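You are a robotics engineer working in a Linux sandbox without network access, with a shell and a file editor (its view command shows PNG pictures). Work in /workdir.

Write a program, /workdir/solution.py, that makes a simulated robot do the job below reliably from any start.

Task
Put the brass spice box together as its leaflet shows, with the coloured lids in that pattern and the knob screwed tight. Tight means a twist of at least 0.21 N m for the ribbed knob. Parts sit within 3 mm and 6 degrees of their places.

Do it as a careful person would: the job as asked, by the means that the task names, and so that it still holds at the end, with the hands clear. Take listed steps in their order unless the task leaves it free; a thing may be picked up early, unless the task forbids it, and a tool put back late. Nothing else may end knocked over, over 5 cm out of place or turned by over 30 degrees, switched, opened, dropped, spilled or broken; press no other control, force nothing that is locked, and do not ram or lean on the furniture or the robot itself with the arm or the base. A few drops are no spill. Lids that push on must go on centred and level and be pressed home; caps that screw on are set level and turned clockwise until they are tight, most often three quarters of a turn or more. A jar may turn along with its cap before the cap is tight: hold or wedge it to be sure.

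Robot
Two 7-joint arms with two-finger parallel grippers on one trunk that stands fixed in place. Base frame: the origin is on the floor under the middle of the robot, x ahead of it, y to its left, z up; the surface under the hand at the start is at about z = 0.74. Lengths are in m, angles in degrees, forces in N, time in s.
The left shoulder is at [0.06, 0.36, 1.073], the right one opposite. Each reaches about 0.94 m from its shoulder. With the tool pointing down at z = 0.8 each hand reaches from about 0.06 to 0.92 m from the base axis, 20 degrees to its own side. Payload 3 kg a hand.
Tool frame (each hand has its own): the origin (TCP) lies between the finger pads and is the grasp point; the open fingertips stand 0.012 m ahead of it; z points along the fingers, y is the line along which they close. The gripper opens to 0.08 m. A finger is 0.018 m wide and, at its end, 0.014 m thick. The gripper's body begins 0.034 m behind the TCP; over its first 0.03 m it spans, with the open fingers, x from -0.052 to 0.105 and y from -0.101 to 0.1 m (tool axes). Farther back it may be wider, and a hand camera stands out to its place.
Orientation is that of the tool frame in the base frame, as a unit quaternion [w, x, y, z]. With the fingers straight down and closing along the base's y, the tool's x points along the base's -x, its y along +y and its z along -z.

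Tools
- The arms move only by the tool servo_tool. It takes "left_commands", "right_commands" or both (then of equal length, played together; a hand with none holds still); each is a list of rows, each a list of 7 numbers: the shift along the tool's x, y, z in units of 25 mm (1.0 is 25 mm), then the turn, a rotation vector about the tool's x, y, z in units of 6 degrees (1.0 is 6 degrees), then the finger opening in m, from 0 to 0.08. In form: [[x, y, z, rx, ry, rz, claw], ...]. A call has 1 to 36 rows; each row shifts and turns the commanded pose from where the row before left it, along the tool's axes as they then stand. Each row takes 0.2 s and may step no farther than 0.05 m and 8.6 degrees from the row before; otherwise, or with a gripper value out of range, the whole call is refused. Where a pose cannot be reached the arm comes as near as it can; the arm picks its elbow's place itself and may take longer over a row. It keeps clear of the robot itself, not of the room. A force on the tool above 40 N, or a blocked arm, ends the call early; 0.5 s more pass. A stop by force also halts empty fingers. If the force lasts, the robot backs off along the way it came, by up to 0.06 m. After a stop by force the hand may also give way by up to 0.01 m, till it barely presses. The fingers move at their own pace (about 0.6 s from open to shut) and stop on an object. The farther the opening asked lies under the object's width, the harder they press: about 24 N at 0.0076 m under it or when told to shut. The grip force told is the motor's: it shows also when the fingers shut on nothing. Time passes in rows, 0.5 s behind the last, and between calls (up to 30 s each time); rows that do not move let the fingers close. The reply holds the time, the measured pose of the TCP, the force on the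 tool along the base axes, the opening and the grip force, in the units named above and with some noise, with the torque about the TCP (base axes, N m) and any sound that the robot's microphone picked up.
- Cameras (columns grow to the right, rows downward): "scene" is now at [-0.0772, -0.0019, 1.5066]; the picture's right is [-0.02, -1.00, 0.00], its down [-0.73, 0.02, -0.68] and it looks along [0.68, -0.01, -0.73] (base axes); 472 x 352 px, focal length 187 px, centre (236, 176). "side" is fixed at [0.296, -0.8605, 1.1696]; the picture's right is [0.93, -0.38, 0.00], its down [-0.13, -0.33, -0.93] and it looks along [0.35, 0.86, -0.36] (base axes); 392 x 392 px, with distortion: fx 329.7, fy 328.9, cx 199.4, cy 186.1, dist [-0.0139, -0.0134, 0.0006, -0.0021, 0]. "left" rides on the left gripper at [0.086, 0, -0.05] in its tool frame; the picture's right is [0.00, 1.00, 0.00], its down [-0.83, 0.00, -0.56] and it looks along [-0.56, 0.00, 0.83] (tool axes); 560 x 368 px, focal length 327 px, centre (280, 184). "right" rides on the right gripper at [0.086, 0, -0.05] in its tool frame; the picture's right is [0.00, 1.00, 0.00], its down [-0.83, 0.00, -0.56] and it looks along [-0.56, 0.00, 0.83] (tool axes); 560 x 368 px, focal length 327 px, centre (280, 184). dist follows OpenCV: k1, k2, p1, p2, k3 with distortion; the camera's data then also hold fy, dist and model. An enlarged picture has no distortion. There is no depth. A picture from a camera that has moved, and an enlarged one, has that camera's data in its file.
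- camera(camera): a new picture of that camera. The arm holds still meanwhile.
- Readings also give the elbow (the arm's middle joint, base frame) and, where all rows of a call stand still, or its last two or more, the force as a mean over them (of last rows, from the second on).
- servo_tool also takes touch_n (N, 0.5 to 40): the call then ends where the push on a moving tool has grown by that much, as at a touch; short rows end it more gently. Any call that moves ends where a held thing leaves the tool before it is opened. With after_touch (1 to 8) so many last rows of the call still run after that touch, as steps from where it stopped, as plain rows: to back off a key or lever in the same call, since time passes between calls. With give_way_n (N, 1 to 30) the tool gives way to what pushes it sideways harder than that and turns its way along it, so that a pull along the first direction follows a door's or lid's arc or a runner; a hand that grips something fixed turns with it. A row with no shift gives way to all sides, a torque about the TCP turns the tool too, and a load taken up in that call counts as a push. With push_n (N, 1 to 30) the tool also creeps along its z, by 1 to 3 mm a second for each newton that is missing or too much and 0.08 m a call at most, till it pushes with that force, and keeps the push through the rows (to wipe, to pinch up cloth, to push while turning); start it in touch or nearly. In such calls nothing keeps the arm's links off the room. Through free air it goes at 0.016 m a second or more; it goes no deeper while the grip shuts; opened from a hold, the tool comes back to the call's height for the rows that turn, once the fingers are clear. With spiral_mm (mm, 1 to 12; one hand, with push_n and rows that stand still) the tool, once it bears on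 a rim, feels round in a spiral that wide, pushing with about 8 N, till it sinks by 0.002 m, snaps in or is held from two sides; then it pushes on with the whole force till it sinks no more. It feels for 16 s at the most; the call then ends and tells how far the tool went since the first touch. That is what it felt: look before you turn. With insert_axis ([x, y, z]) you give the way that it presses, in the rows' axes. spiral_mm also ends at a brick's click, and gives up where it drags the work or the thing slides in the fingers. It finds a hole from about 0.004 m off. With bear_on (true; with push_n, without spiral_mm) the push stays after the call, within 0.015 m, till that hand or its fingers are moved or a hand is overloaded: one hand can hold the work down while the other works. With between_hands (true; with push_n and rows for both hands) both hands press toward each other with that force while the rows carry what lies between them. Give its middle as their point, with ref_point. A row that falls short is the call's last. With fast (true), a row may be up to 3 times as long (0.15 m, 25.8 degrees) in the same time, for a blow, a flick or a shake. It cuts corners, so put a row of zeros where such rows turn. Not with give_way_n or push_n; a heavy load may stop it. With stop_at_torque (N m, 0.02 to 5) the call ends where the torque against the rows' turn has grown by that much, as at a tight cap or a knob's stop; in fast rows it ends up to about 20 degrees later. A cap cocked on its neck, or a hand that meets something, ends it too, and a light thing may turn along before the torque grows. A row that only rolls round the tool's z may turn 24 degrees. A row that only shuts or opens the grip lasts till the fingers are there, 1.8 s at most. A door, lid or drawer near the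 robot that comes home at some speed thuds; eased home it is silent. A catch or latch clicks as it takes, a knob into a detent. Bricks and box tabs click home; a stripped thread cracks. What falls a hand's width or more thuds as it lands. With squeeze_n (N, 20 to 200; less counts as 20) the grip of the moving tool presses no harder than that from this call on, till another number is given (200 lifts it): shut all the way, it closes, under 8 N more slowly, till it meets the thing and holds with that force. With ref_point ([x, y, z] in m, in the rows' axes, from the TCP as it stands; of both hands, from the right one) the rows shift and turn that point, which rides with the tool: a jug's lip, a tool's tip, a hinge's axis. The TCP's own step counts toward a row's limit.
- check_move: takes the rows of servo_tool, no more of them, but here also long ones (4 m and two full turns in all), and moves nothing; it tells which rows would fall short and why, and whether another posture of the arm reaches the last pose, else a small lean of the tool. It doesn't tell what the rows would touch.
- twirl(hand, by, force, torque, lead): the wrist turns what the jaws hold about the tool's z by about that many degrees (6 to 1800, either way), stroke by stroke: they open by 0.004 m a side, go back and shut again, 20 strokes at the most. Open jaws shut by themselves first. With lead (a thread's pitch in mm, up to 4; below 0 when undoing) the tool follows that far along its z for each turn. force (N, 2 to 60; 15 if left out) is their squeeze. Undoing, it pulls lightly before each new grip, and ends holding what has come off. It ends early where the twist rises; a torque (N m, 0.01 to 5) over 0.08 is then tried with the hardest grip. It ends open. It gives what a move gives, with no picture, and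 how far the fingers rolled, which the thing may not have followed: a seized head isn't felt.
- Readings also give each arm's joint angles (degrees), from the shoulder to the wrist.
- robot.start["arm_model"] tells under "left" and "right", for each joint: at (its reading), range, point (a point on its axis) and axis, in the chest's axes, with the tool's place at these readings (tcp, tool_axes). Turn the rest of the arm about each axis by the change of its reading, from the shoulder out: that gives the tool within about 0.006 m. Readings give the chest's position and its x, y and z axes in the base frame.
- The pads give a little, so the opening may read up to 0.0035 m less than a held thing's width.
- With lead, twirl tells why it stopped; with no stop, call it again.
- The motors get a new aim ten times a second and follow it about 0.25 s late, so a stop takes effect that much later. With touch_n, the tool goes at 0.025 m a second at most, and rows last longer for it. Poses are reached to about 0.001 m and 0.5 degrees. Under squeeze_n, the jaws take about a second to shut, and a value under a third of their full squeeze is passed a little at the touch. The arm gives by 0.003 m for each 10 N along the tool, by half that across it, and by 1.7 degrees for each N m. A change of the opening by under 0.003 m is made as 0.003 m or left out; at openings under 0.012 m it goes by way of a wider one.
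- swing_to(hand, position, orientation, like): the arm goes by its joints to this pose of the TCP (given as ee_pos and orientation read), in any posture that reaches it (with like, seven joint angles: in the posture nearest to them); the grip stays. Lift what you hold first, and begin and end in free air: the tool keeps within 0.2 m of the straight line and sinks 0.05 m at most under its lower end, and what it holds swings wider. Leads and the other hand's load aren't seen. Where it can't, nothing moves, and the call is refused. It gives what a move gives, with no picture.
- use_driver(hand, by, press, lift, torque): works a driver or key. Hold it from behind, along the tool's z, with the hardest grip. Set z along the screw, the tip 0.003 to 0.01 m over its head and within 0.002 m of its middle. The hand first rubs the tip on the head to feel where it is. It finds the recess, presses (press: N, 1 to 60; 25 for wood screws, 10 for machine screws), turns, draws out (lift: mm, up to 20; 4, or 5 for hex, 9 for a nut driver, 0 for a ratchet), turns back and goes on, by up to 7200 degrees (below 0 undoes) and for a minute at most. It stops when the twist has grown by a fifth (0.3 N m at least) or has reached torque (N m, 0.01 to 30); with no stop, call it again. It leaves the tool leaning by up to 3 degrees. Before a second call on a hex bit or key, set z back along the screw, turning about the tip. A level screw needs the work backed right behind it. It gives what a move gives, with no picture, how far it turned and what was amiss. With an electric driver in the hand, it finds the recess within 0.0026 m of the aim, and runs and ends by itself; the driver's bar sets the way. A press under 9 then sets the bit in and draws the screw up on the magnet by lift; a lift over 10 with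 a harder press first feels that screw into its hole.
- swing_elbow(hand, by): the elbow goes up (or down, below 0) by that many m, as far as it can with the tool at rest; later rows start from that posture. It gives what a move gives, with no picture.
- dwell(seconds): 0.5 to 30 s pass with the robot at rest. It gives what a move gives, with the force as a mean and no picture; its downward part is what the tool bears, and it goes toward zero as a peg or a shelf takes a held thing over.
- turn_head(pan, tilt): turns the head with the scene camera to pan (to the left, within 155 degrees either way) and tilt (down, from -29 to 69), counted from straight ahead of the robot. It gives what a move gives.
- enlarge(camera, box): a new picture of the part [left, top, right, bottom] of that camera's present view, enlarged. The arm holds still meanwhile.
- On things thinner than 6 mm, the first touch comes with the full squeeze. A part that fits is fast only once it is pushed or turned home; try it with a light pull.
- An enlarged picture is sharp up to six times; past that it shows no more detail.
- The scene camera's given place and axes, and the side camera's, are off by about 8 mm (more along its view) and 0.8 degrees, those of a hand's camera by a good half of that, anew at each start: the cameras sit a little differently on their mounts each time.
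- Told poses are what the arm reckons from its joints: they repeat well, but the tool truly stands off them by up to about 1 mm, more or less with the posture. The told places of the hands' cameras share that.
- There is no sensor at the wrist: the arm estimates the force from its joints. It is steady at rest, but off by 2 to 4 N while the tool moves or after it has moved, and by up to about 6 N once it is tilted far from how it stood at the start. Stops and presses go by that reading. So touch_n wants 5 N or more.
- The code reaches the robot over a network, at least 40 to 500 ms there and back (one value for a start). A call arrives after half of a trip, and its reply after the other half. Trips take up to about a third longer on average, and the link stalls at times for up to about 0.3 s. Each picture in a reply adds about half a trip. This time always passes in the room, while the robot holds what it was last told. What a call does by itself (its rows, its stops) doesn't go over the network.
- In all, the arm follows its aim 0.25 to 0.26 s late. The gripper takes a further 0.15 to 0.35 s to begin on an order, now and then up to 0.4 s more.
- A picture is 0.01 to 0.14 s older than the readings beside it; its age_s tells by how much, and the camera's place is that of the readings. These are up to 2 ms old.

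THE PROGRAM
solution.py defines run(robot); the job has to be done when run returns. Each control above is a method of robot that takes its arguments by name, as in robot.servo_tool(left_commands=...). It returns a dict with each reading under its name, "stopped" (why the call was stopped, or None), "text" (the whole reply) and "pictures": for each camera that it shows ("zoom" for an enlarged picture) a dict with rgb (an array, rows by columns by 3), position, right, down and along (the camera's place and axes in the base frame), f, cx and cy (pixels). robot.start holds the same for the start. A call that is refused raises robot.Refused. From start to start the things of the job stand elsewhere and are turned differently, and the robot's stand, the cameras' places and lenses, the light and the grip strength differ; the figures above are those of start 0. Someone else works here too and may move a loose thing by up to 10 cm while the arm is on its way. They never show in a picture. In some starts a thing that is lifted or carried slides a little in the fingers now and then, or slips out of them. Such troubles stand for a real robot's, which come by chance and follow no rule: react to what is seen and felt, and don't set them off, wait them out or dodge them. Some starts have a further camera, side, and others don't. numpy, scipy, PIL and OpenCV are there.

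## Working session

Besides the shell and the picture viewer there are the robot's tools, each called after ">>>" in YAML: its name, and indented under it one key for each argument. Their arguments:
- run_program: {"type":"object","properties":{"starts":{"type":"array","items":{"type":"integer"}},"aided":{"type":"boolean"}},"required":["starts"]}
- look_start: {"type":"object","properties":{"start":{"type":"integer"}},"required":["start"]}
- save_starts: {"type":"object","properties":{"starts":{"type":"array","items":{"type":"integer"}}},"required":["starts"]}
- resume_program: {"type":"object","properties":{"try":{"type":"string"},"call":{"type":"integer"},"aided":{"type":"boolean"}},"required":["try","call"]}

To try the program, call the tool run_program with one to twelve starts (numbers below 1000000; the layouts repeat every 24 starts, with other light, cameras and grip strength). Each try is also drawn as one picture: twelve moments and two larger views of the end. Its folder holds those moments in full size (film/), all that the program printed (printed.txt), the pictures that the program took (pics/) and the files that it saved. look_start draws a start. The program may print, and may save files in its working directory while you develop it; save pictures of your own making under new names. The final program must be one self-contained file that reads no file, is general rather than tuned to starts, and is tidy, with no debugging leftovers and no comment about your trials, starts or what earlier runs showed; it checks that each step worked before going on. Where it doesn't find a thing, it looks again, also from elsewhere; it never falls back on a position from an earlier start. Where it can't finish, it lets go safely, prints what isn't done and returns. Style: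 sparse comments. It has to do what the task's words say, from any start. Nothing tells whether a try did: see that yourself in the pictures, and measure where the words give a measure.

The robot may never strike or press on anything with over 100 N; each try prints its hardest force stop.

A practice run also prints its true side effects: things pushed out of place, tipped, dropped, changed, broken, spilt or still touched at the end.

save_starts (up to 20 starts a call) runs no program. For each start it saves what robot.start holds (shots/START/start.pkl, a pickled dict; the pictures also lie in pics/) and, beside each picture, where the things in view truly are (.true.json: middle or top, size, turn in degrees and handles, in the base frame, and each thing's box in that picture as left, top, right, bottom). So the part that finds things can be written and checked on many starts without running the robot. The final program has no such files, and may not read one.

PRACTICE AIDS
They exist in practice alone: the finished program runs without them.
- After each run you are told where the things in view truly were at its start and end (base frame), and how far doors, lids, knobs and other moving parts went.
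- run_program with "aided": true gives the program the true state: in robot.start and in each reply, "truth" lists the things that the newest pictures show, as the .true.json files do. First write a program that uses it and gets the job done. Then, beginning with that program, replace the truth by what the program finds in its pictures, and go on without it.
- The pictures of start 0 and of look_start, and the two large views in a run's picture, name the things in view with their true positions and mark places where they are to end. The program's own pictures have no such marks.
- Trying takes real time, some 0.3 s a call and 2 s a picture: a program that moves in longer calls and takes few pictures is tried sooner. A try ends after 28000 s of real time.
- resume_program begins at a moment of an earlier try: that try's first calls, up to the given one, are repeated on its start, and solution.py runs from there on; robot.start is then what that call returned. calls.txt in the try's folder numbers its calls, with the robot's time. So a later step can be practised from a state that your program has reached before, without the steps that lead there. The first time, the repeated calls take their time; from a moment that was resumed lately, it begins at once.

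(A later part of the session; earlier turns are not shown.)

```bash
cd /workdir; cat dev/src/50_arm.py dev/src/60_bench.py
```

```text
class Mishap(Exception):
    """Something did not go as planned."""


def path_through(poses, step, turn=8.4):
    path = [poses[0]]
    for goal in poses[1:]:
        change = goal - path[-1]
        count = int(max(np.linalg.norm(change[:3]) / step, (abs(change[3]) + np.hypot(*change[4:])) / turn)) + 1
        path += list(path[-1] + change * np.arange(1, count + 1)[:, None] / count)
    return path


def frame_of(p):
    return np.vstack([np.c_[turn_of(p), p[:3]], [0, 0, 0, 1]])


def pose_of(frame, near_yaw):
    return pose_from(frame[:3, 3], frame[:3, :3], near_yaw)


class Grip:
    """How a part sits between the fingers."""

    def __init__(self, part, tool):
        self.part = part
        self.frame = np.linalg.inv(frame_of(tool)) @ frame_of(pose(part.pose[:3], tool[3], part.pose[4:]))
        self.seeming = None

    def part_at(self, tool):
        return self.part.moved(pose_of(frame_of(tool) @ self.frame, tool[3]))

    def tool_for(self, foot, yaw):
        return pose_of(frame_of(pose(foot, yaw)) @ np.linalg.inv(self.frame), yaw)

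    def points(self):
        """The part's underside in the tool's axes."""
        return (self.frame[:3, 3] + disc(self.part.shape.radius, 0) @ self.frame[:3, :3].T) @ DOWN

    def remember(self, picture):
        """Notes how the part looks in this grip, so that only changes count later."""
        seen = fit_held(picture, self.part_at(picture.tool))
        self.seeming = np.linalg.inv(frame_of(picture.tool)) @ frame_of(seen.pose) if seen.score > 0.5 else self.frame

    def follow(self, picture):
        """Takes up a slide or a swing in the fingers that is larger than the noise of the fit."""
        if self.seeming is None:
            return
        tool = frame_of(picture.tool)
        expected = pose_of(tool @ self.seeming, picture.tool[3])
        seen = fit_held(picture, self.part.moved(expected))
        change = seen.pose - expected
        swung = np.hypot(*change[:2]) > 0.003 or np.hypot(*change[4:]) > 7
        if seen.score > 0.4 and (swung or abs(change[2]) > 0.002):
            change *= [swung, swung, 1, 0, swung, swung]
            seeming = np.linalg.inv(tool) @ frame_of(expected + change)
            self.frame, self.seeming = seeming @ np.linalg.inv(self.seeming) @ self.frame, seeming


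class Arm:
    FLANGE, WRIST_OFFSET, STRETCH = 0.207, 0.088, 0.7194
    ROLL_RANGE = (-194, 104)

    def __init__(self, robot, side, readings):
        self.robot, self.side, self.readings = robot, side, readings
        self.sign = 1 if side == "left" else -1
        self.shoulder = np.array([0.06, 0.36 * self.sign, 1.073])
        self.parking = pose((0.4, 0.45 * self.sign, 1.05))
        self.posture, self.claw = list(self.read("joint angles")), min(self.read("opening"), 0.08)
        self.mount, self.tint = np.zeros(6), None
        self.grip = self.gripped_at = self.gripped_from = None

    def read(self, name):
        return self.readings[f"{self.side}_{name}"]

    def call(self, name, **arguments):
        try:
            reply = getattr(self.robot, name)(**arguments)
        except self.robot.Refused as refusal:
            self.readings.update(self.robot.dwell(seconds=0.5))
            raise Mishap(f"the robot refused a call: {refusal}") from refusal
        self.readings.update(reply)
        return reply

    @property
    def pose(self):
        w, x, y, z = self.read("orientation")
        position = np.array(self.read("ee_pos"))
        near_yaw = self.bearing(position) + self.sign * self.read("joint angles")[6]
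        return pose_from(position, Rotation.from_quat([x, y, z, w]).as_matrix() @ DOWN, near_yaw)

    def points(self):
        hand = hand_points(self.read("opening"))
        return np.vstack([hand, self.grip.points()]) if self.grip else hand

    def bearing(self, p):
        return heading(p[:2] - self.shoulder[:2])

    def wrist(self, p):
        """The pose of the wrist, which hangs low when the hand is tilted outward."""
        along = tool_axes(p)[:, 2]
        flange = p[:3] - self.FLANGE * along
        outward = np.cross(along, np.cross(flange - self.shoulder, along))
        return pose(flange - self.WRIST_OFFSET * outward / np.linalg.norm(outward), self.bearing(p))

    def slack(self, p):
        """How much farther the arm could stretch from this pose."""
        return self.STRETCH - np.linalg.norm(self.wrist(p)[:3] - self.shoulder)

    def roll(self, p):
        """About where the last joint stands at this pose."""
        outward = (p[:3] - self.shoulder) @ turn_of(p)
        plain = p[3] - self.bearing(p)
        return self.sign * (plain + wrap(-heading(outward) - plain))

    def yaws(self, p, spacing):
        low, high = sorted(self.bearing(p) + self.sign * np.array(self.ROLL_RANGE))
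        return np.arange(low - 30, high + 30, spacing)

    def reaches(self, p, slack=0.01):
        return self.slack(p) > slack and self.ROLL_RANGE[0] < self.roll(p) < self.ROLL_RANGE[1]

    def rows(self, path):
        rows = []
        for start, end in zip(path, path[1:]):
            axes = tool_axes(start)
            turn = Rotation.from_matrix(axes.T @ tool_axes(end)).as_rotvec(degrees=True)
            rows.append(np.r_[(end - start)[:3] @ axes / 0.025, turn / 6, self.claw].tolist())
        return rows

    def can_pass(self, poses):
        rows = self.rows(path_through([self.pose, *poses], 0.12, 25))
        return len(rows) <= 36 and "fall short" not in self.call("check_move", **{f"{self.side}_commands": rows})["text"]

    def play(self, rows, **options):
        """Returns why the arm stopped, if it did."""
        stopped = None
        while rows and not stopped:
            stopped = self.call("servo_tool", **{f"{self.side}_commands": rows[:36]}, **options)["stopped"]
            rows = rows[36:]
        if self.grip and ("left the tool" in (stopped or "") or self.read("opening") < 0.6 * self.grip.part.grip_width):
            part, self.grip = self.grip.part, None
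            raise Mishap(f"the {part} slipped out of the fingers")
        return stopped

    def move(self, *poses, step=0.04, **options):
        return self.play(self.rows(path_through([self.pose, *poses, poses[-1]], step)), **options)

    def go(self, *poses, step=0.04):
        stopped = self.move(*poses, step=step)
        if stopped or self.miss(poses[-1]) > 0.012:
            raise Mishap(f"the {self.side} arm fell short: {stopped}")

    def swing_home(self):
        x, y, z, w = Rotation.from_matrix(tool_axes(self.parking)).as_quat().tolist()
        self.call("swing_to", hand=self.side, position=self.parking[:3].tolist(), orientation=[w, x, y, z], like=self.posture)

    def miss(self, goal):
        """The distance to a pose, with a degree counted as a millimetre."""
        return np.linalg.norm((goal - self.pose) / POSE_UNITS) / 1000

    def settle(self, goal, within=0.0005):
        for _ in range(3):
            if self.miss(goal) > within:
                self.go(goal, step=0.015)

    def feel(self, goal, force=7):
        """Moves slowly to the goal or to a touch, and returns how far it stays off."""
        for touch in (force, force + 3):
            if not self.move(goal, step=0.004, touch_n=touch) or np.linalg.norm((goal - self.pose)[:3]) < 0.003:
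                break
        return np.linalg.norm((goal - self.pose)[:3])

    def still(self, count, **options):
        return self.play([[0.0] * 6 + [self.claw]] * count, **options)

    def press_down(self, force, count, **options):
        self.still(count, push_n=force, insert_axis=(-tool_axes(self.pose)[2]).tolist(), **options)

    def twist(self, angle, step, lead=0.0, **options):
        """Rolls the hand, clockwise as seen from above, after a small step ahead."""
        count = int(abs(angle) / step) + 1
        rows = [[0, 0, lead / 0.025, 0, 0, 0]] + [[0, 0, 0, 0, 0, angle / count / 6]] * count + [[0] * 6]
        return self.play([[*map(float, row), self.claw] for row in rows], **options)

    def set_claw(self, opening, **options):
        if opening != self.claw:
            self.claw, self.grip = opening, None
            self.still(2, **options)

    def close_on(self, part, **options):
        self.gripped_at, self.gripped_from = self.pose, self.claw
        self.set_claw(0.0, **options)
        if abs(self.read("opening") + 0.0015 - part.grip_width) > 0.0035:
            raise Mishap(f"the fingers did not close on the {part}")

    def look(self):
        shot = self.call("camera", camera=self.side)["pictures"][self.side]
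        picture = Picture(shot, self.pose, self.read("opening"), self.mount, self.tint)
        self.tint = picture.tint
        return picture


FOOT_HEIGHTS = {"cup": TIN_FLOOR, "lid": 0.032, "cover": TIN_SHOULDER, "washer": TIN_SHOULDER + BOSS_TOP,
                "knob": TIN_SHOULDER + BOSS_TOP + 0.006}


def steps_for(pattern):
    """The parts in the leaflet's order, each at its place in the tin's frame."""
    order = [("cup", "brass", seat) for seat in SEATS]
    order += [("lid", colour, seat) for colour, seat in zip(["white", *pattern], SEATS)]
    order += [("cover", "brass", SEATS[0]), ("washer", "orange", SEATS[0]), ("knob", "brass", SEATS[0])]
    return [Part(kind, colour, pose([*seat, FOOT_HEIGHTS[kind]])) for kind, colour, seat in order]


def alike(part, other):
    return (part.kind, part.colour) == (other.kind, other.colour)


def is_shadow(thing, part):
    """Whether a thing is just a post that stands for this part."""
    return thing.kind == "post" and gap(thing.xy, part.middle) < part.shape.radius + 0.025


class Bench:
    """What is known of the things on the table."""

    def __init__(self):
        self.tin = self.steps = self.ground = None
        self.boards, self.loose, self.clutter, self.foreign, self.mistaken = [], [], [], [], []
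        self.overview, self.wary = [], False

    @property
    def todo(self):
        return [step for step in self.steps if step not in self.tin.contents]

    @property
    def missing(self):
        """One of each sort of part that is neither fitted nor seen to stand on the table."""
        lacking = Counter(map(str, self.todo)) - Counter(map(str, self.loose))
        return list({str(step): step for step in self.todo if str(step) in lacking}.values())

    def things(self, but=None):
        if self.tin is None:
            return []
        fitted = [self.tin.holding(step) for step in self.tin.contents if step is not but]
        return [part for part in (self.tin, *fitted, *self.loose, *self.clutter) if part is not but]

    def room(self, points, poses, but=None):
        return clearance(points, poses, self.things(but), self.boards)

    def read_leaflet(self, pictures):
        self.boards = find_boards(pictures)
        pattern = read_pattern(pictures, self.boards)
        if pattern is None:
            raise Mishap("the leaflet cannot be read")
        self.steps = steps_for(pattern)

    def find_tin(self, pictures):
        found = candidates(pictures, "tin", "brass", *WORKSPACE)
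        if not found:
            raise Mishap("the tin is not in view")
        self.tin = found[0]

    def place_tin(self, seen):
        self.tin = seen.moved([*seen.xy, TABLE, *seen.pose[3:]])

    def follow_tin(self, pictures):
        """Makes sure of the tin's pose, and finds it again if it was moved."""
        def best_view(tin):
            return max(pictures, key=lambda p: p.shows(hull_of(tin, 0)).mean() - np.linalg.norm(p.eye - tin.pose[:3]))

        fits = [locate(best_view(self.tin), self.tin, (), 0.004)]
        if fits[0].score < 0.45:
            top = self.tin.outermost()
            found = candidates(pictures, top.kind, "brass", top.xy - 0.15, top.xy + 0.15, top.pose[2])
            for tin in [self.tin] + [self.tin.at(spot.xy) for spot in found[:3]]:
                fits.append(locate(best_view(tin), turn_tin(best_view(tin), tin), (), 0.003))
        best = max(fits, key=lambda tin: tin.score + 0.05 * (tin is fits[0]))
        if best.score < 0.3:
            raise Mishap("the tin is not in view")
        self.place_tin(best)

    def strikes(self, part):
        return sum(alike(part, other) and gap(part.xy, other.xy) < 0.012 for other in self.mistaken)

    def is_foreign(self, part):
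        """Whether something that is not of this kit stood here from the beginning."""
        return self.wary and any(gap(part.xy, post.xy) < 0.012 for post in self.foreign)

    def take_stock(self, pictures):
        """Finds the parts that still lie on the table."""
        def blank(corners):
            for picture in pictures:
                picture.blank(corners)

        for corners in [board.corners(0.002) for board in self.boards] + [hull_of(self.tin, 0.002)]:
            blank(corners)
        wanted = Counter((step.kind, step.colour) for step in self.todo)
        self.loose = []
        for group in ([key for key in wanted if key[0] == "cover"], [key for key in wanted if key[0] != "cover"]):
            found = [part for key in group for part in candidates(pictures, *key, *WORKSPACE)]
            for part in found:
                part.score -= 0.4 * self.is_foreign(part) + 0.5 * self.strikes(part)
            for part in sorted(found, key=lambda part: -part.score):
                taken = any(gap(part.xy, other.xy) < 0.7 * (part.shape.radius + other.shape.radius) for other in self.loose)
                if wanted[part.kind, part.colour] and part.score > 0.5 and not taken:
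                    wanted[part.kind, part.colour] -= 1
                    self.loose.append(part)
            for part in self.loose:
                blank(hull_of(part, 0.004))
        self.overview, self.clutter = pictures, find_clutter(pictures)
        if not self.wary and not self.missing:
            self.foreign, self.wary = self.clutter, True
        if self.ground is None:
            feet = np.vstack([hull_of(part, -0.01)[:, :2] for part in (self.tin, *self.loose)])
            self.ground = cv2.convexHull(feet.astype(np.float32))

    def off_ground(self, xy, radius=0.0):
        """How far a disc sticks out of the stretch of table on which the kit was laid out."""
        return max(0.0, radius - cv2.pointPolygonTest(self.ground, (float(xy[0]), float(xy[1])), True))

    def reconsider(self):
        """Gives the things that were ruled out another chance."""
        self.wary, self.mistaken = False, self.mistaken if self.wary else []

    def strike_off(self, steps):
        self.tin.contents = tuple(step for step in self.tin.contents if step not in steps)

    def known(self):
        return [replace(part, contents=()) for part in self.things() if part.kind != "post"]

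    def hiding_places(self, part):
        """Sets of spots on which a fallen part may lie: on the table, in the tin, or on the cover's glass."""
        def on_table(patches):
            return (spots_around(patch, max(0.025, 1.2 * part.shape.radius), [TABLE, TABLE + 0.005]) for patch in patches)

        patches = list(itertools.islice(find_patches(self.overview, self.foreign), 6))
        yield from on_table(patch for patch in patches if self.off_ground(patch) < 0.06)
        if self.tin.outermost().kind == "rim":
            levels = {"cup": (0.004, 0.04), "cover": (0, 0.056)}.get(part.kind, (0.01, 0.046))
            yield spots_around(self.tin.xy, 0.09, TABLE + np.arange(*levels, 0.003))
        for cover in self.things():
            if cover.kind == "cover":
                yield spots_around(cover.xy, 0.09, cover.pose[2] + GLASS_TOP + np.array([0, 0.004, 0.008]))
        yield from on_table(patch for patch in patches if self.off_ground(patch) >= 0.06)

    def claim(self, part):
        """Takes note of a part that stands on the table after all, or that fell right into its place."""
        if part.lean < 5 and part.pose[2] < TABLE + 0.003 and self.strikes(part) < 2:
            self.loose.append(part.moved(pose([*part.xy, TABLE])))
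            self.clutter = [post for post in self.clutter if not is_shadow(post, part)]
            return True
        for step in self.todo:
            in_place = np.abs(part.pose - self.tin.holding(step).pose)[:3].max() < 0.0025 and part.lean < 5
            if in_place and alike(part, step) and step.kind == self.todo[0].kind:
                self.tin.contents += (step,)
                return True
        return False
```

```bash
cd /workdir; cat dev/src/30_find.py dev/src/35_fallen.py dev/src/40_calibrate.py dev/src/45_clear.py
```

```text
@dataclass(frozen=True)
class Board:
    """A leaflet on its stand: its foot runs from the right corner to the left one, and it leans back."""
    right: np.ndarray
    left: np.ndarray

    SLOPE, LENGTH, DEPTH = 60, 0.31, 0.195

    @property
    def width(self):
        return gap(self.left, self.right)

    @property
    def axes(self):
        """Rows: backward, leftward, upward."""
        x, y = (self.left - self.right) / self.width
        return np.array([[y, -x, 0], [x, y, 0], [0, 0, 1]])

    def face(self, leftward, upward):
        back, rise = unit(self.SLOPE)
        return np.r_[self.right, TABLE] + np.stack([upward * back, leftward, upward * rise], -1) @ self.axes

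    def corners(self, margin):
        across = (-margin, self.width + margin)
        plate = np.r_[self.right, TABLE] + box_corners((-margin, self.DEPTH + margin), across, [0.0]) @ self.axes
        return np.vstack([plate, self.face(np.array(across), np.full(2, self.LENGTH))])

    def distance(self, points):
        back, left, up = np.moveaxis((points - np.r_[self.right, TABLE]) @ self.axes.T, -1, 0)
        cos, sin = unit(self.SLOPE)
        front = np.maximum(up * cos - back * sin, up - self.LENGTH * sin)
        beside = np.abs(left - self.width / 2) - self.width / 2
        return np.where((front > 0) & (beside > 0), np.hypot(front, beside), np.maximum(front, beside))


def seen_mean(pictures, colour, points):
    """The mean strength of a colour at the points, over the pictures that show them."""
    total, count = 0, 0
    for picture in pictures:
        pixels = picture.project(points)
        clear = picture.sample(picture.clear, pixels) > 0.99
        total, count = total + clear * picture.sample(picture.colours[colour], pixels), count + clear
    return total / np.maximum(count, 1), count > 0


def find_boards(pictures):
    """Looks for long straight lines where paper meets the table."""
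    xs, ys = np.arange(0.6, 1.0, 0.002), np.arange(-0.9, 0.7, 0.004)
    paper, seen = seen_mean(pictures, "white", box_corners(xs, ys, [TABLE]).reshape(len(xs), len(ys), 3))
    evidence = np.where(seen & np.roll(seen, 4, 0), np.roll(paper, -1, 0) - np.roll(paper, 3, 0) - 0.3, -0.02)
    boards, widest = [], 115
    while len(boards) < 3:
        best = (12, None, None)
        for slope in np.arange(-0.3, 0.3, 0.01):
            rows = np.arange(-150, len(xs) + 150)[:, None] + np.round(slope * ys / 0.002).astype(int)
            inside = (rows >= 4) & (rows < len(xs) - 1)
            sums = np.cumsum(np.where(inside, evidence[rows * inside, np.arange(len(ys))], -1), 1)
            gains = sums - minimum_filter1d(sums, widest, origin=widest // 2, mode="nearest")
            line, last = np.unravel_index(gains.argmax(), gains.shape)
            if gains[line, last] > best[0]:
                first = last + 1 - sums[line, last::-1][:widest].argmin()
                best = (gains[line, last], rows[line, [first, last]], [first, last])
        if best[1] is None:
            break
        right, left = np.c_[xs[best[1]] - 0.002, ys[best[2]] + [-0.002, 0.002]]
        boards.append(Board(right, left))
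        evidence[:, (ys > right[1] - 0.08) & (ys < left[1] + 0.08)] = -1
    return [board for board in boards if is_printed(pictures, board)]


def is_printed(pictures, board):
    spots = board.face(*np.meshgrid(np.arange(0, board.width, 0.004), np.arange(0.01, 0.2, 0.004)))
    inks = [seen_mean(pictures, colour, spots) for colour in ("orange", "red", "green", "blue")]
    return sum(ink.sum() / max(seen.sum(), 1) for ink, seen in inks) > 0.004


def read_pattern(pictures, boards):
    """The lids' colours in the leaflet's view from above, anticlockwise from the right, or None."""
    pattern, best = None, 0.08
    dots = (0.020 * unit(np.arange(6) * 60) * [-1, 1])[:, None] + 0.005 * unit(np.arange(6) * 60)
    for board, picture in itertools.product(boards, pictures):
        middles = box_corners(np.arange(0.0, board.width, 0.002), np.arange(0.025, 0.07, 0.002), [0])[:, :2]
        spots = board.face(*np.moveaxis(middles[:, None, None] + dots, -1, 0))
        around = board.face(*np.moveaxis(middles[:, None] + 0.041 * unit(np.arange(12) * 30), -1, 0))
        red, blue = (picture.sample(c, picture.project(spots)).mean(-1) for c in picture.chroma())
        inks = np.array([red + 0.5 * blue, -red - 0.3 * blue, blue])
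        order = np.argsort(-inks, axis=-1)
        ranked = np.take_along_axis(inks, order, -1)
        apart = (np.sort(np.hstack(order[..., :2]), axis=1) == np.arange(6)).all(1)
        paper = picture.sample(picture.colours["white"], picture.project(around)).mean(1)
        merit = (ranked[..., 1] - ranked[..., 2]).min(0) * apart * picture.shows(spots).all((1, 2)) * (paper > 0.6)
        if merit.max(initial=0) > best:
            best = merit.max()
            pairs = order[:, merit.argmax(), :2]
            pattern = [LID_COLOURS[1 + np.argwhere(pairs == dot)[0, 0]] for dot in range(6)]
    return pattern


def marks_of(kind, colour):
    """Rings that tell a part: (colour, radius, height on the near side, height on the far side, weight)."""
    brass = "brass"
    return {
        "tin": [(brass, 0.087, 0.015, 0.025, 0.4), (brass, 0.06, 0.01, 0.01, 0.3), (brass, 0.03, 0.01, 0.01, 0.3),
                (brass, 0.106, 0.0, 0.031, -0.9)],
        "rim": [(brass, 0.092, 0.028, 0.028, 1.0), (brass, 0.106, 0.0, 0.031, -0.9)],
        "cover": [(brass, 0.091, 0.037, 0.037, 0.8), (brass, 0.006, 0.046, 0.046, 0.2), (brass, 0.106, 0.0, 0.039, -0.7),
                  (brass, 0.05, 0.039, 0.039, -0.5)],
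        "cup": [(brass, 0.018, 0.004, 0.033, 0.7), (brass, 0.009, 0.017, 0.017, 0.3), (brass, 0.0255, 0.0, 0.034, -0.8),
                ("navy", 0.034, 0.0, 0.0, -0.35)],
        "lid": [(colour, 0.0175, 0.009, 0.009, 0.45), (colour, 0.013, 0.010, 0.010, 0.2), (brass, 0.003, 0.017, 0.017, 0.35),
                (colour, 0.026, 0.004, 0.009, -0.7), (colour, 0.003, 0.017, 0.017, -0.2 * (colour != "white"))],
        "washer": [("orange", 0.0125, 0.006, 0.006, 0.6), ("orange", 0.008, 0.006, 0.006, 0.4),
                   ("orange", 0.021, 0.0, 0.006, -0.8), ("orange", 0.001, 0.006, 0.006, -0.2)],
        "knob": [(brass, 0.0115, 0.017, 0.023, 0.6), (brass, 0.002, 0.027, 0.027, 0.4), (brass, 0.0195, 0.004, 0.026, -0.9),
                 ("navy", 0.028, 0.0, 0.0, -0.35)],
    }[kind]


def likeness(picture, kind, colour, feet):
    """How much the picture looks like the part at each of the feet, and how much of the part it would show."""
    toward = picture.eye[:2] - feet[:, :2]
    score, shown = np.zeros(len(feet)), []
    for name, radius, near, far, weight in marks_of(kind, colour):
        circle = ring(radius, 0, 6 if radius < 0.005 else 16 if radius < 0.04 else 32)
        points = feet[:, None] + circle
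        points[..., 2] += np.where(toward @ circle[:, :2].T > 0, near, far)
        pixels = picture.project(points)
        clear = picture.sample(picture.clear, pixels) > 0.99
        score += weight * (picture.sample(picture.colours[name], pixels) * clear).sum(1) / np.maximum(clear.sum(1), 1)
        shown.append(clear.mean(1))
    large = SHAPES[kind].radius > 0.05
    return score, ramp(np.mean(shown, 0), 0.3, 0.8) if large else ramp(np.min(shown, 0), 0.45, 0.9)


def candidates(pictures, kind, colour, low, high, z=TABLE):
    """The places within a rectangle that look most like the part, best first."""
    shape = SHAPES[kind]
    step = 0.006 if shape.radius > 0.05 else 0.003
    feet = box_corners(np.arange(low[0], high[0], step), np.arange(low[1], high[1], step), [z])
    name, radius, near, _, _ = marks_of(kind, colour)[0]
    probes = feet[:, None] + ring(radius, near, 5)
    strength, seen = seen_mean(pictures, name, probes)
    feet = feet[strength.sum(1) > 0.35 * np.maximum(seen.sum(1), 1)]
    if not len(feet):
        return []
    scores, weights = np.moveaxis([likeness(picture, kind, colour, feet) for picture in pictures], 1, 0)
    merit = (scores * weights).sum(0) / np.maximum(weights.sum(0), 0.6)
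    found = []
    while merit.max() > 0.3:
        best = merit.argmax()
        found.append(Part(kind, colour, pose(feet[best]), merit[best]))
        merit[np.linalg.norm(feet - feet[best], axis=1) < 1.5 * shape.radius] = 0
    return found


def find_clutter(pictures):
    """Posts that stand for whatever coloured things are left in the pictures."""
    xs, ys, zs = np.arange(0.25, 1.0, 0.012), np.arange(-0.66, 0.6, 0.012), TABLE + np.arange(0.004, 0.06, 0.01)
    columns = box_corners(xs, ys, zs).reshape(-1, len(zs), 3)
    heights = np.cumprod(seen_mean(pictures, "any", columns)[0] > 0.7, axis=1).sum(1)
    return [Part("post", "", pose(column[height - 1])) for column, height in zip(columns, heights) if height]


def edge_maps(picture, known):
    """For each of eight directions, how clear an edge lies nearby that no known part accounts for."""
    unexplained = picture.clear.copy()
    for part in known:
        points, tangents = visible_outline(picture, part, [other for other in known if other is not part])
        strokes = np.stack([points - 0.003 * tangents, points + 0.003 * tangents], 1)
        for ends in picture.project(placed(strokes, part.pose)):
            cv2.line(unexplained, *ends.astype(int).tolist(), 0.3, 3)
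    down, right = np.gradient(picture.rgb, axis=(0, 1))
    strengths = np.array([np.linalg.norm(x * right + y * down, axis=2) for x, y in unit(np.arange(8) * 22.5)])
    strengths = np.maximum(strengths - np.roll(strengths, 4, 0), 0)
    strengths = (unexplained * strengths / (strengths + 10)).astype(np.float32)
    return np.array([cv2.GaussianBlur(cv2.dilate(strength, np.ones((3, 3))), (0, 0), 1.5) for strength in strengths])


def edge_merit(picture, maps, part, shifts):
    points, tangents = visible_outline(picture, part, ())
    stride = max(2, len(points) // 60)
    pixels, normals = image_normals(picture, points[::stride], tangents[::stride], part.pose)
    moves = np.round(picture.project(part.middle + shifts) - picture.project(part.middle)).astype(int)
    _, height, width = maps.shape
    directions = np.round(heading(normals.T) / 22.5).astype(int) % 8
    starts = directions * height * width + pixels.astype(int) @ [1, width]
    return maps.take(starts[:, None] + moves @ [1, width], mode="clip").sum(0) / (len(starts) + 10)


def leans_up_to(most, step):
    for lean in range(0, most + 1, step):
        count = int(360 / step * np.sin(np.radians(lean))) + 1
        yield from lean * unit(np.arange(count) * 360 / count)


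def around_middle(part, middle, lean):
    return part.moved(backed(pose(middle, 0, lean), -part.shape.height / 2))


def rocked(part, step):
    """The part as it is, and leaning by a step to each of six sides."""
    turns = [turn_of(part.pose) @ turn_of(pose((0, 0, 0), 0, step * side)) for side in unit(np.arange(6) * 60)]
    return [part] + [around_middle(part, part.middle, pose_from(part.middle, turn, 0)[4:]) for turn in turns]


def flipped(part):
    return around_middle(part, part.middle, (part.lean - 180) * unit(heading(part.pose[4:])))


def engraving(pictures, cup, others):
    """How strongly the pictures show fine dark lines on the band next to a cup's mouth."""
    lines = []
    for picture in pictures:
        points, _ = visible_outline(picture, replace(cup, kind="band"), others)
        dark = cv2.morphologyEx(np.log(picture.rgb.sum(2) + 30), cv2.MORPH_BLACKHAT, np.ones((5, 5)))
        lines.extend(picture.sample(dark, picture.project(placed(points, cup.pose))))
    return sum(lines) / (len(lines) + 10)


def is_reversed(pictures, part, others, margin=0.0):
    if part.kind != "cup":
        return part.kind == "washer" and part.lean > 90
    return engraving(pictures, flipped(part), others) > engraving(pictures, part, others) + margin


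def find_fallen(pictures, missing, spots, known):
    """Searches for a part in any attitude, with its lowest point level with one of the spots."""
    def best_shift(part, shifts):
        merit = sum(edge_merit(picture, edges, part, shifts) for picture, edges in zip(pictures, maps))
        return replace(part, pose=shifted(part.pose, shifts[merit.argmax()]), score=merit.max())

    def credit(part):
        points = placed(ring(0.9 * shape.radius - 0.002, shape.waist), part.pose)
        colours = (part.colour, "brass") if part.kind == "lid" and part.lean > 60 else (part.colour,)
        coloured = sum(seen_mean(pictures, colour, points)[0].mean() for colour in colours) > 0.35
        apart = all(np.linalg.norm(part.middle - other.middle) > 0.012 for other in known if other.shape.radius < 0.05)
        return part.score * (coloured and apart)

    shape, maps, trials = missing.shape, [edge_maps(picture, known) for picture in pictures], []
    step, most = {"cover": (5, 25), "washer": (18, 90)}.get(missing.kind, (18, 180))
    cells = np.unique((spots - spots.min(0)) // 0.037, axis=0, return_inverse=True)[1].ravel()
    for cell, lean in itertools.product(range(cells.max() + 1), leans_up_to(most, step)):
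        middles = spots[cells == cell] + [0, 0, shape.depth(shape.height / 2, np.hypot(*lean))]
        trials.append(best_shift(around_middle(missing, middles.mean(0), lean), middles - middles.mean(0)))
    for keep, fineness in ((90, 0.55), (40, 0.35), (24, 0.2)):
        shifts = fineness * box_corners(*[np.linspace(-0.012, 0.012, 7)] * 3)
        trials = [max((best_shift(near, shifts) for near in rocked(part, fineness * step)), key=lambda near: near.score)
                  for part in sorted(trials, key=credit, reverse=True)[:keep]]
    for keep in (12, 6, 3, 1):
        trials = sorted((refine_jointly(pictures, part, known, FREE) for part in trials), key=credit, reverse=True)[:keep]
    best = replace(trials[0], score=credit(trials[0]))
    return flipped(best) if is_reversed(pictures, best, known) else best


def find_patches(pictures, ignored):
    """The places on the table where a coloured patch stands out the most."""
    spots = box_corners(*(np.arange(low, high, 0.006) for low, high in zip(*WORKSPACE)), [TABLE + 0.008])
    rings = (("any", 0.006, 1.0), ("any", 0.035, -0.6), ("navy", 0.035, -0.6))
    merit = sum(weight * seen_mean(pictures, colour, spots[:, None] + ring(radius, 0, 6))[0].mean(1)
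                for colour, radius, weight in rings)
    for thing in ignored:
        merit[np.linalg.norm(spots[:, :2] - thing.xy, axis=1) < 0.02] = 0
    while merit.max() > 0.4:
        near = np.linalg.norm(spots - spots[merit.argmax()], axis=1)
        yield spots[(near < 0.025) & (merit > merit.max() - 0.15)].mean(0)
        merit[near < 0.04] = 0


def spots_around(centre, radius, levels):
    line = np.arange(-radius, radius, 0.0025)
    spots = box_corners(line, line, levels)
    return spots[np.hypot(spots[:, 0], spots[:, 1]) < radius] + [centre[0], centre[1], 0]


MOUNT_UNITS = np.array([0.001] * 3 + [np.radians(0.1)] * 3)
MOUNT_PRIOR = np.array([0.3] * 3 + [0.6] * 3)


def softened(misses, slack):
    return np.sign(misses) * slack * np.sqrt(np.log1p((misses / slack) ** 2))


def adjust(pictures, tins, mount, rounds):
    """Fits the camera's mount and one pose of the tin to all pictures, beginning from one pose per picture."""
    def unpack(values):
        return values[:6] * MOUNT_UNITS, pose([*values[6:8] / 1000, TABLE], values[8])

    def misses(values):
        mount, p = unpack(values)
        edges = np.concatenate([m.weights * m.misses(p, mount) for m in matches])
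        return np.r_[softened(edges, slack), MOUNT_PRIOR * values[:6]]

    guess = np.r_[mount / MOUNT_UNITS, np.mean([tin.xy for tin in tins], 0) * 1000, tins[0].pose[3]]
    for window, slack in rounds:
        matches = [m for m in (match_edges(picture, tin, (), window) for picture, tin in zip(pictures, tins)) if m]
        if len(matches) < 3:
            return mount, replace(tins[0], score=0.0)
        guess = least_squares(misses, guess, max_nfev=8).x
        mount, p = unpack(guess)
        tins = [tins[0].moved(p)] * len(pictures)
        for picture in pictures:
            picture.set_mount(mount)
    return mount, replace(tins[0], score=np.mean([np.mean(m.weights * (np.abs(m.misses(p)) < 0.8)) for m in matches]))


def calibrate(pictures, tin):
    """Solves for a camera's mounting error from pictures of the tin taken from several sides."""
    trials = []
    for ahead in np.linspace(-0.018, 0.018, 7):
        mount = np.array([0, 0, ahead, 0, 0, 0])
        for picture in pictures:
            picture.set_mount(mount)
        start = turn_tin(pictures[1], tin)
        tins = [slide(picture, slide(picture, start, (), 0.018), (), 0.003) for picture in pictures]
        trials.append(adjust(pictures, tins, mount, ((3.0, 3.0), (3.0, 1.0), (2.0, 0.6))))
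    mount, tin = max(trials, key=lambda trial: trial[1].score)
    for picture in pictures:
        picture.set_mount(mount)
    return adjust(pictures, [tin] * len(pictures), mount, ((3.0, 1.0), (2.0, 0.5), (1.5, 0.4), (1.5, 0.4)))


def shell(xs, ys, zs, spacing):
    """Points on the faces of a box."""
    points = box_corners(*(np.linspace(*span, int(abs(span[1] - span[0]) / spacing) + 2) for span in (xs, ys, zs)))
    return points[((points == points.min(0)) | (points == points.max(0))).any(1)]


HAND_BODY = np.vstack([shell((-0.022, 0.022), (-0.102, 0.102), (-0.06, -0.034), 0.02),
                       shell((-0.032, 0.032), (-0.102, 0.102), (-0.10, -0.075), 0.035),
                       shell((-0.052, -0.03), (-0.018, 0.018), (-0.088, -0.042), 0.025),
                       shell((0.068, 0.106), (-0.018, 0.018), (-0.088, -0.045), 0.025),
                       *(ring(0.055, z, 12) for z in (-0.12, -0.16, -0.2, -0.25))])
FOREARM = np.array([[x, y, 0.05 - 0.4 * abs(x)] for x in np.arange(-0.04, 0.14, 0.02) for y in np.linspace(-0.1, 0.1, 13)])
SIGHT_LINE = np.linspace((0.086, 0.0, -0.05), (0.025, 0.0, 0.005), 6)


def hand_points(opening):
    inner = opening / 2
    finger = np.vstack([shell((-0.009, 0.009), (inner, inner + 0.0136), (-0.007, FINGERTIP), 0.008),
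                        shell((-0.0105, 0.0105), (inner + 0.01, inner + 0.026), (-0.034, -0.022), 0.015)])
    return np.vstack([finger, finger * [1, -1, 1], HAND_BODY])


def underside(p):
    """The height of the lowest point of the hand's body."""
    return p[2] + (HAND_BODY @ tool_axes(p)[2]).min()


def disc(radius, height):
    return np.vstack([ring(r, height, int(r / 0.002) + 1) for r in np.linspace(0, radius, int(radius / 0.012) + 2)])


def hull_of(part, margin):
    top = max([inner.pose[2] + inner.shape.height for inner in part.contents] + [part.shape.height])
    rim = min(top, 0.062 if part.contents else GLASS_TOP)
    radius = part.shape.radius + margin
    return part.pose[:3] + np.vstack([ring(radius, 0), ring(radius, rim + margin), ring(0.016, top + margin)])


def tubes_of(part):
    """A part as upright tubes: (x, y, inner radius, outer radius, top)."""
    x, y, z = part.pose[:3]
    tubes = {"tin": [(0.089, 0.097, 0.031), (-1, 0.097, SEAT_TOP)],
             "lid": [(-1, 0.0215, 0.010), (-1, 0.0065, 0.020)],
             "cover": [(-1, 0.0975, GLASS_TOP), (-1, 0.011, BOSS_TOP), (-1, 0.004, 0.067)]}
    return [(x, y, inner, outer, z + top) for inner, outer, top in
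            tubes.get(part.kind, [(-1, part.shape.radius, part.shape.height)])]


def clearance(points, poses, parts, boards):
    """For each pose of the tool, the least distance (up to 0.03 m) from its points to the parts and leaflets."""
    least = np.full(len(poses), 0.03)
    tubes = np.array([tube for part in parts for tube in tubes_of(part)]).reshape(-1, 5)
    for index, p in enumerate(poses):
        world = p[:3] + points @ tool_axes(p).T
        low = world[world[:, 2] < tubes[:, 4].max(initial=0) + 0.03]
        x, y, inner, outer, top = tubes[np.hypot(*(tubes[:, :2] - p[:2]).T) < tubes[:, 3] + 0.25].T[..., None]
        radius = np.hypot(low[:, 0] - x, low[:, 1] - y)
        beside, above = np.maximum(inner - radius, radius - outer), low[:, 2] - top
        away = np.where((beside > 0) & (above > 0), np.hypot(beside, above), np.maximum(beside, above))
        least[index] = min(away.min(initial=0.03), underside(p) - TABLE, *(board.distance(world).min() for board in boards))
    return least
```

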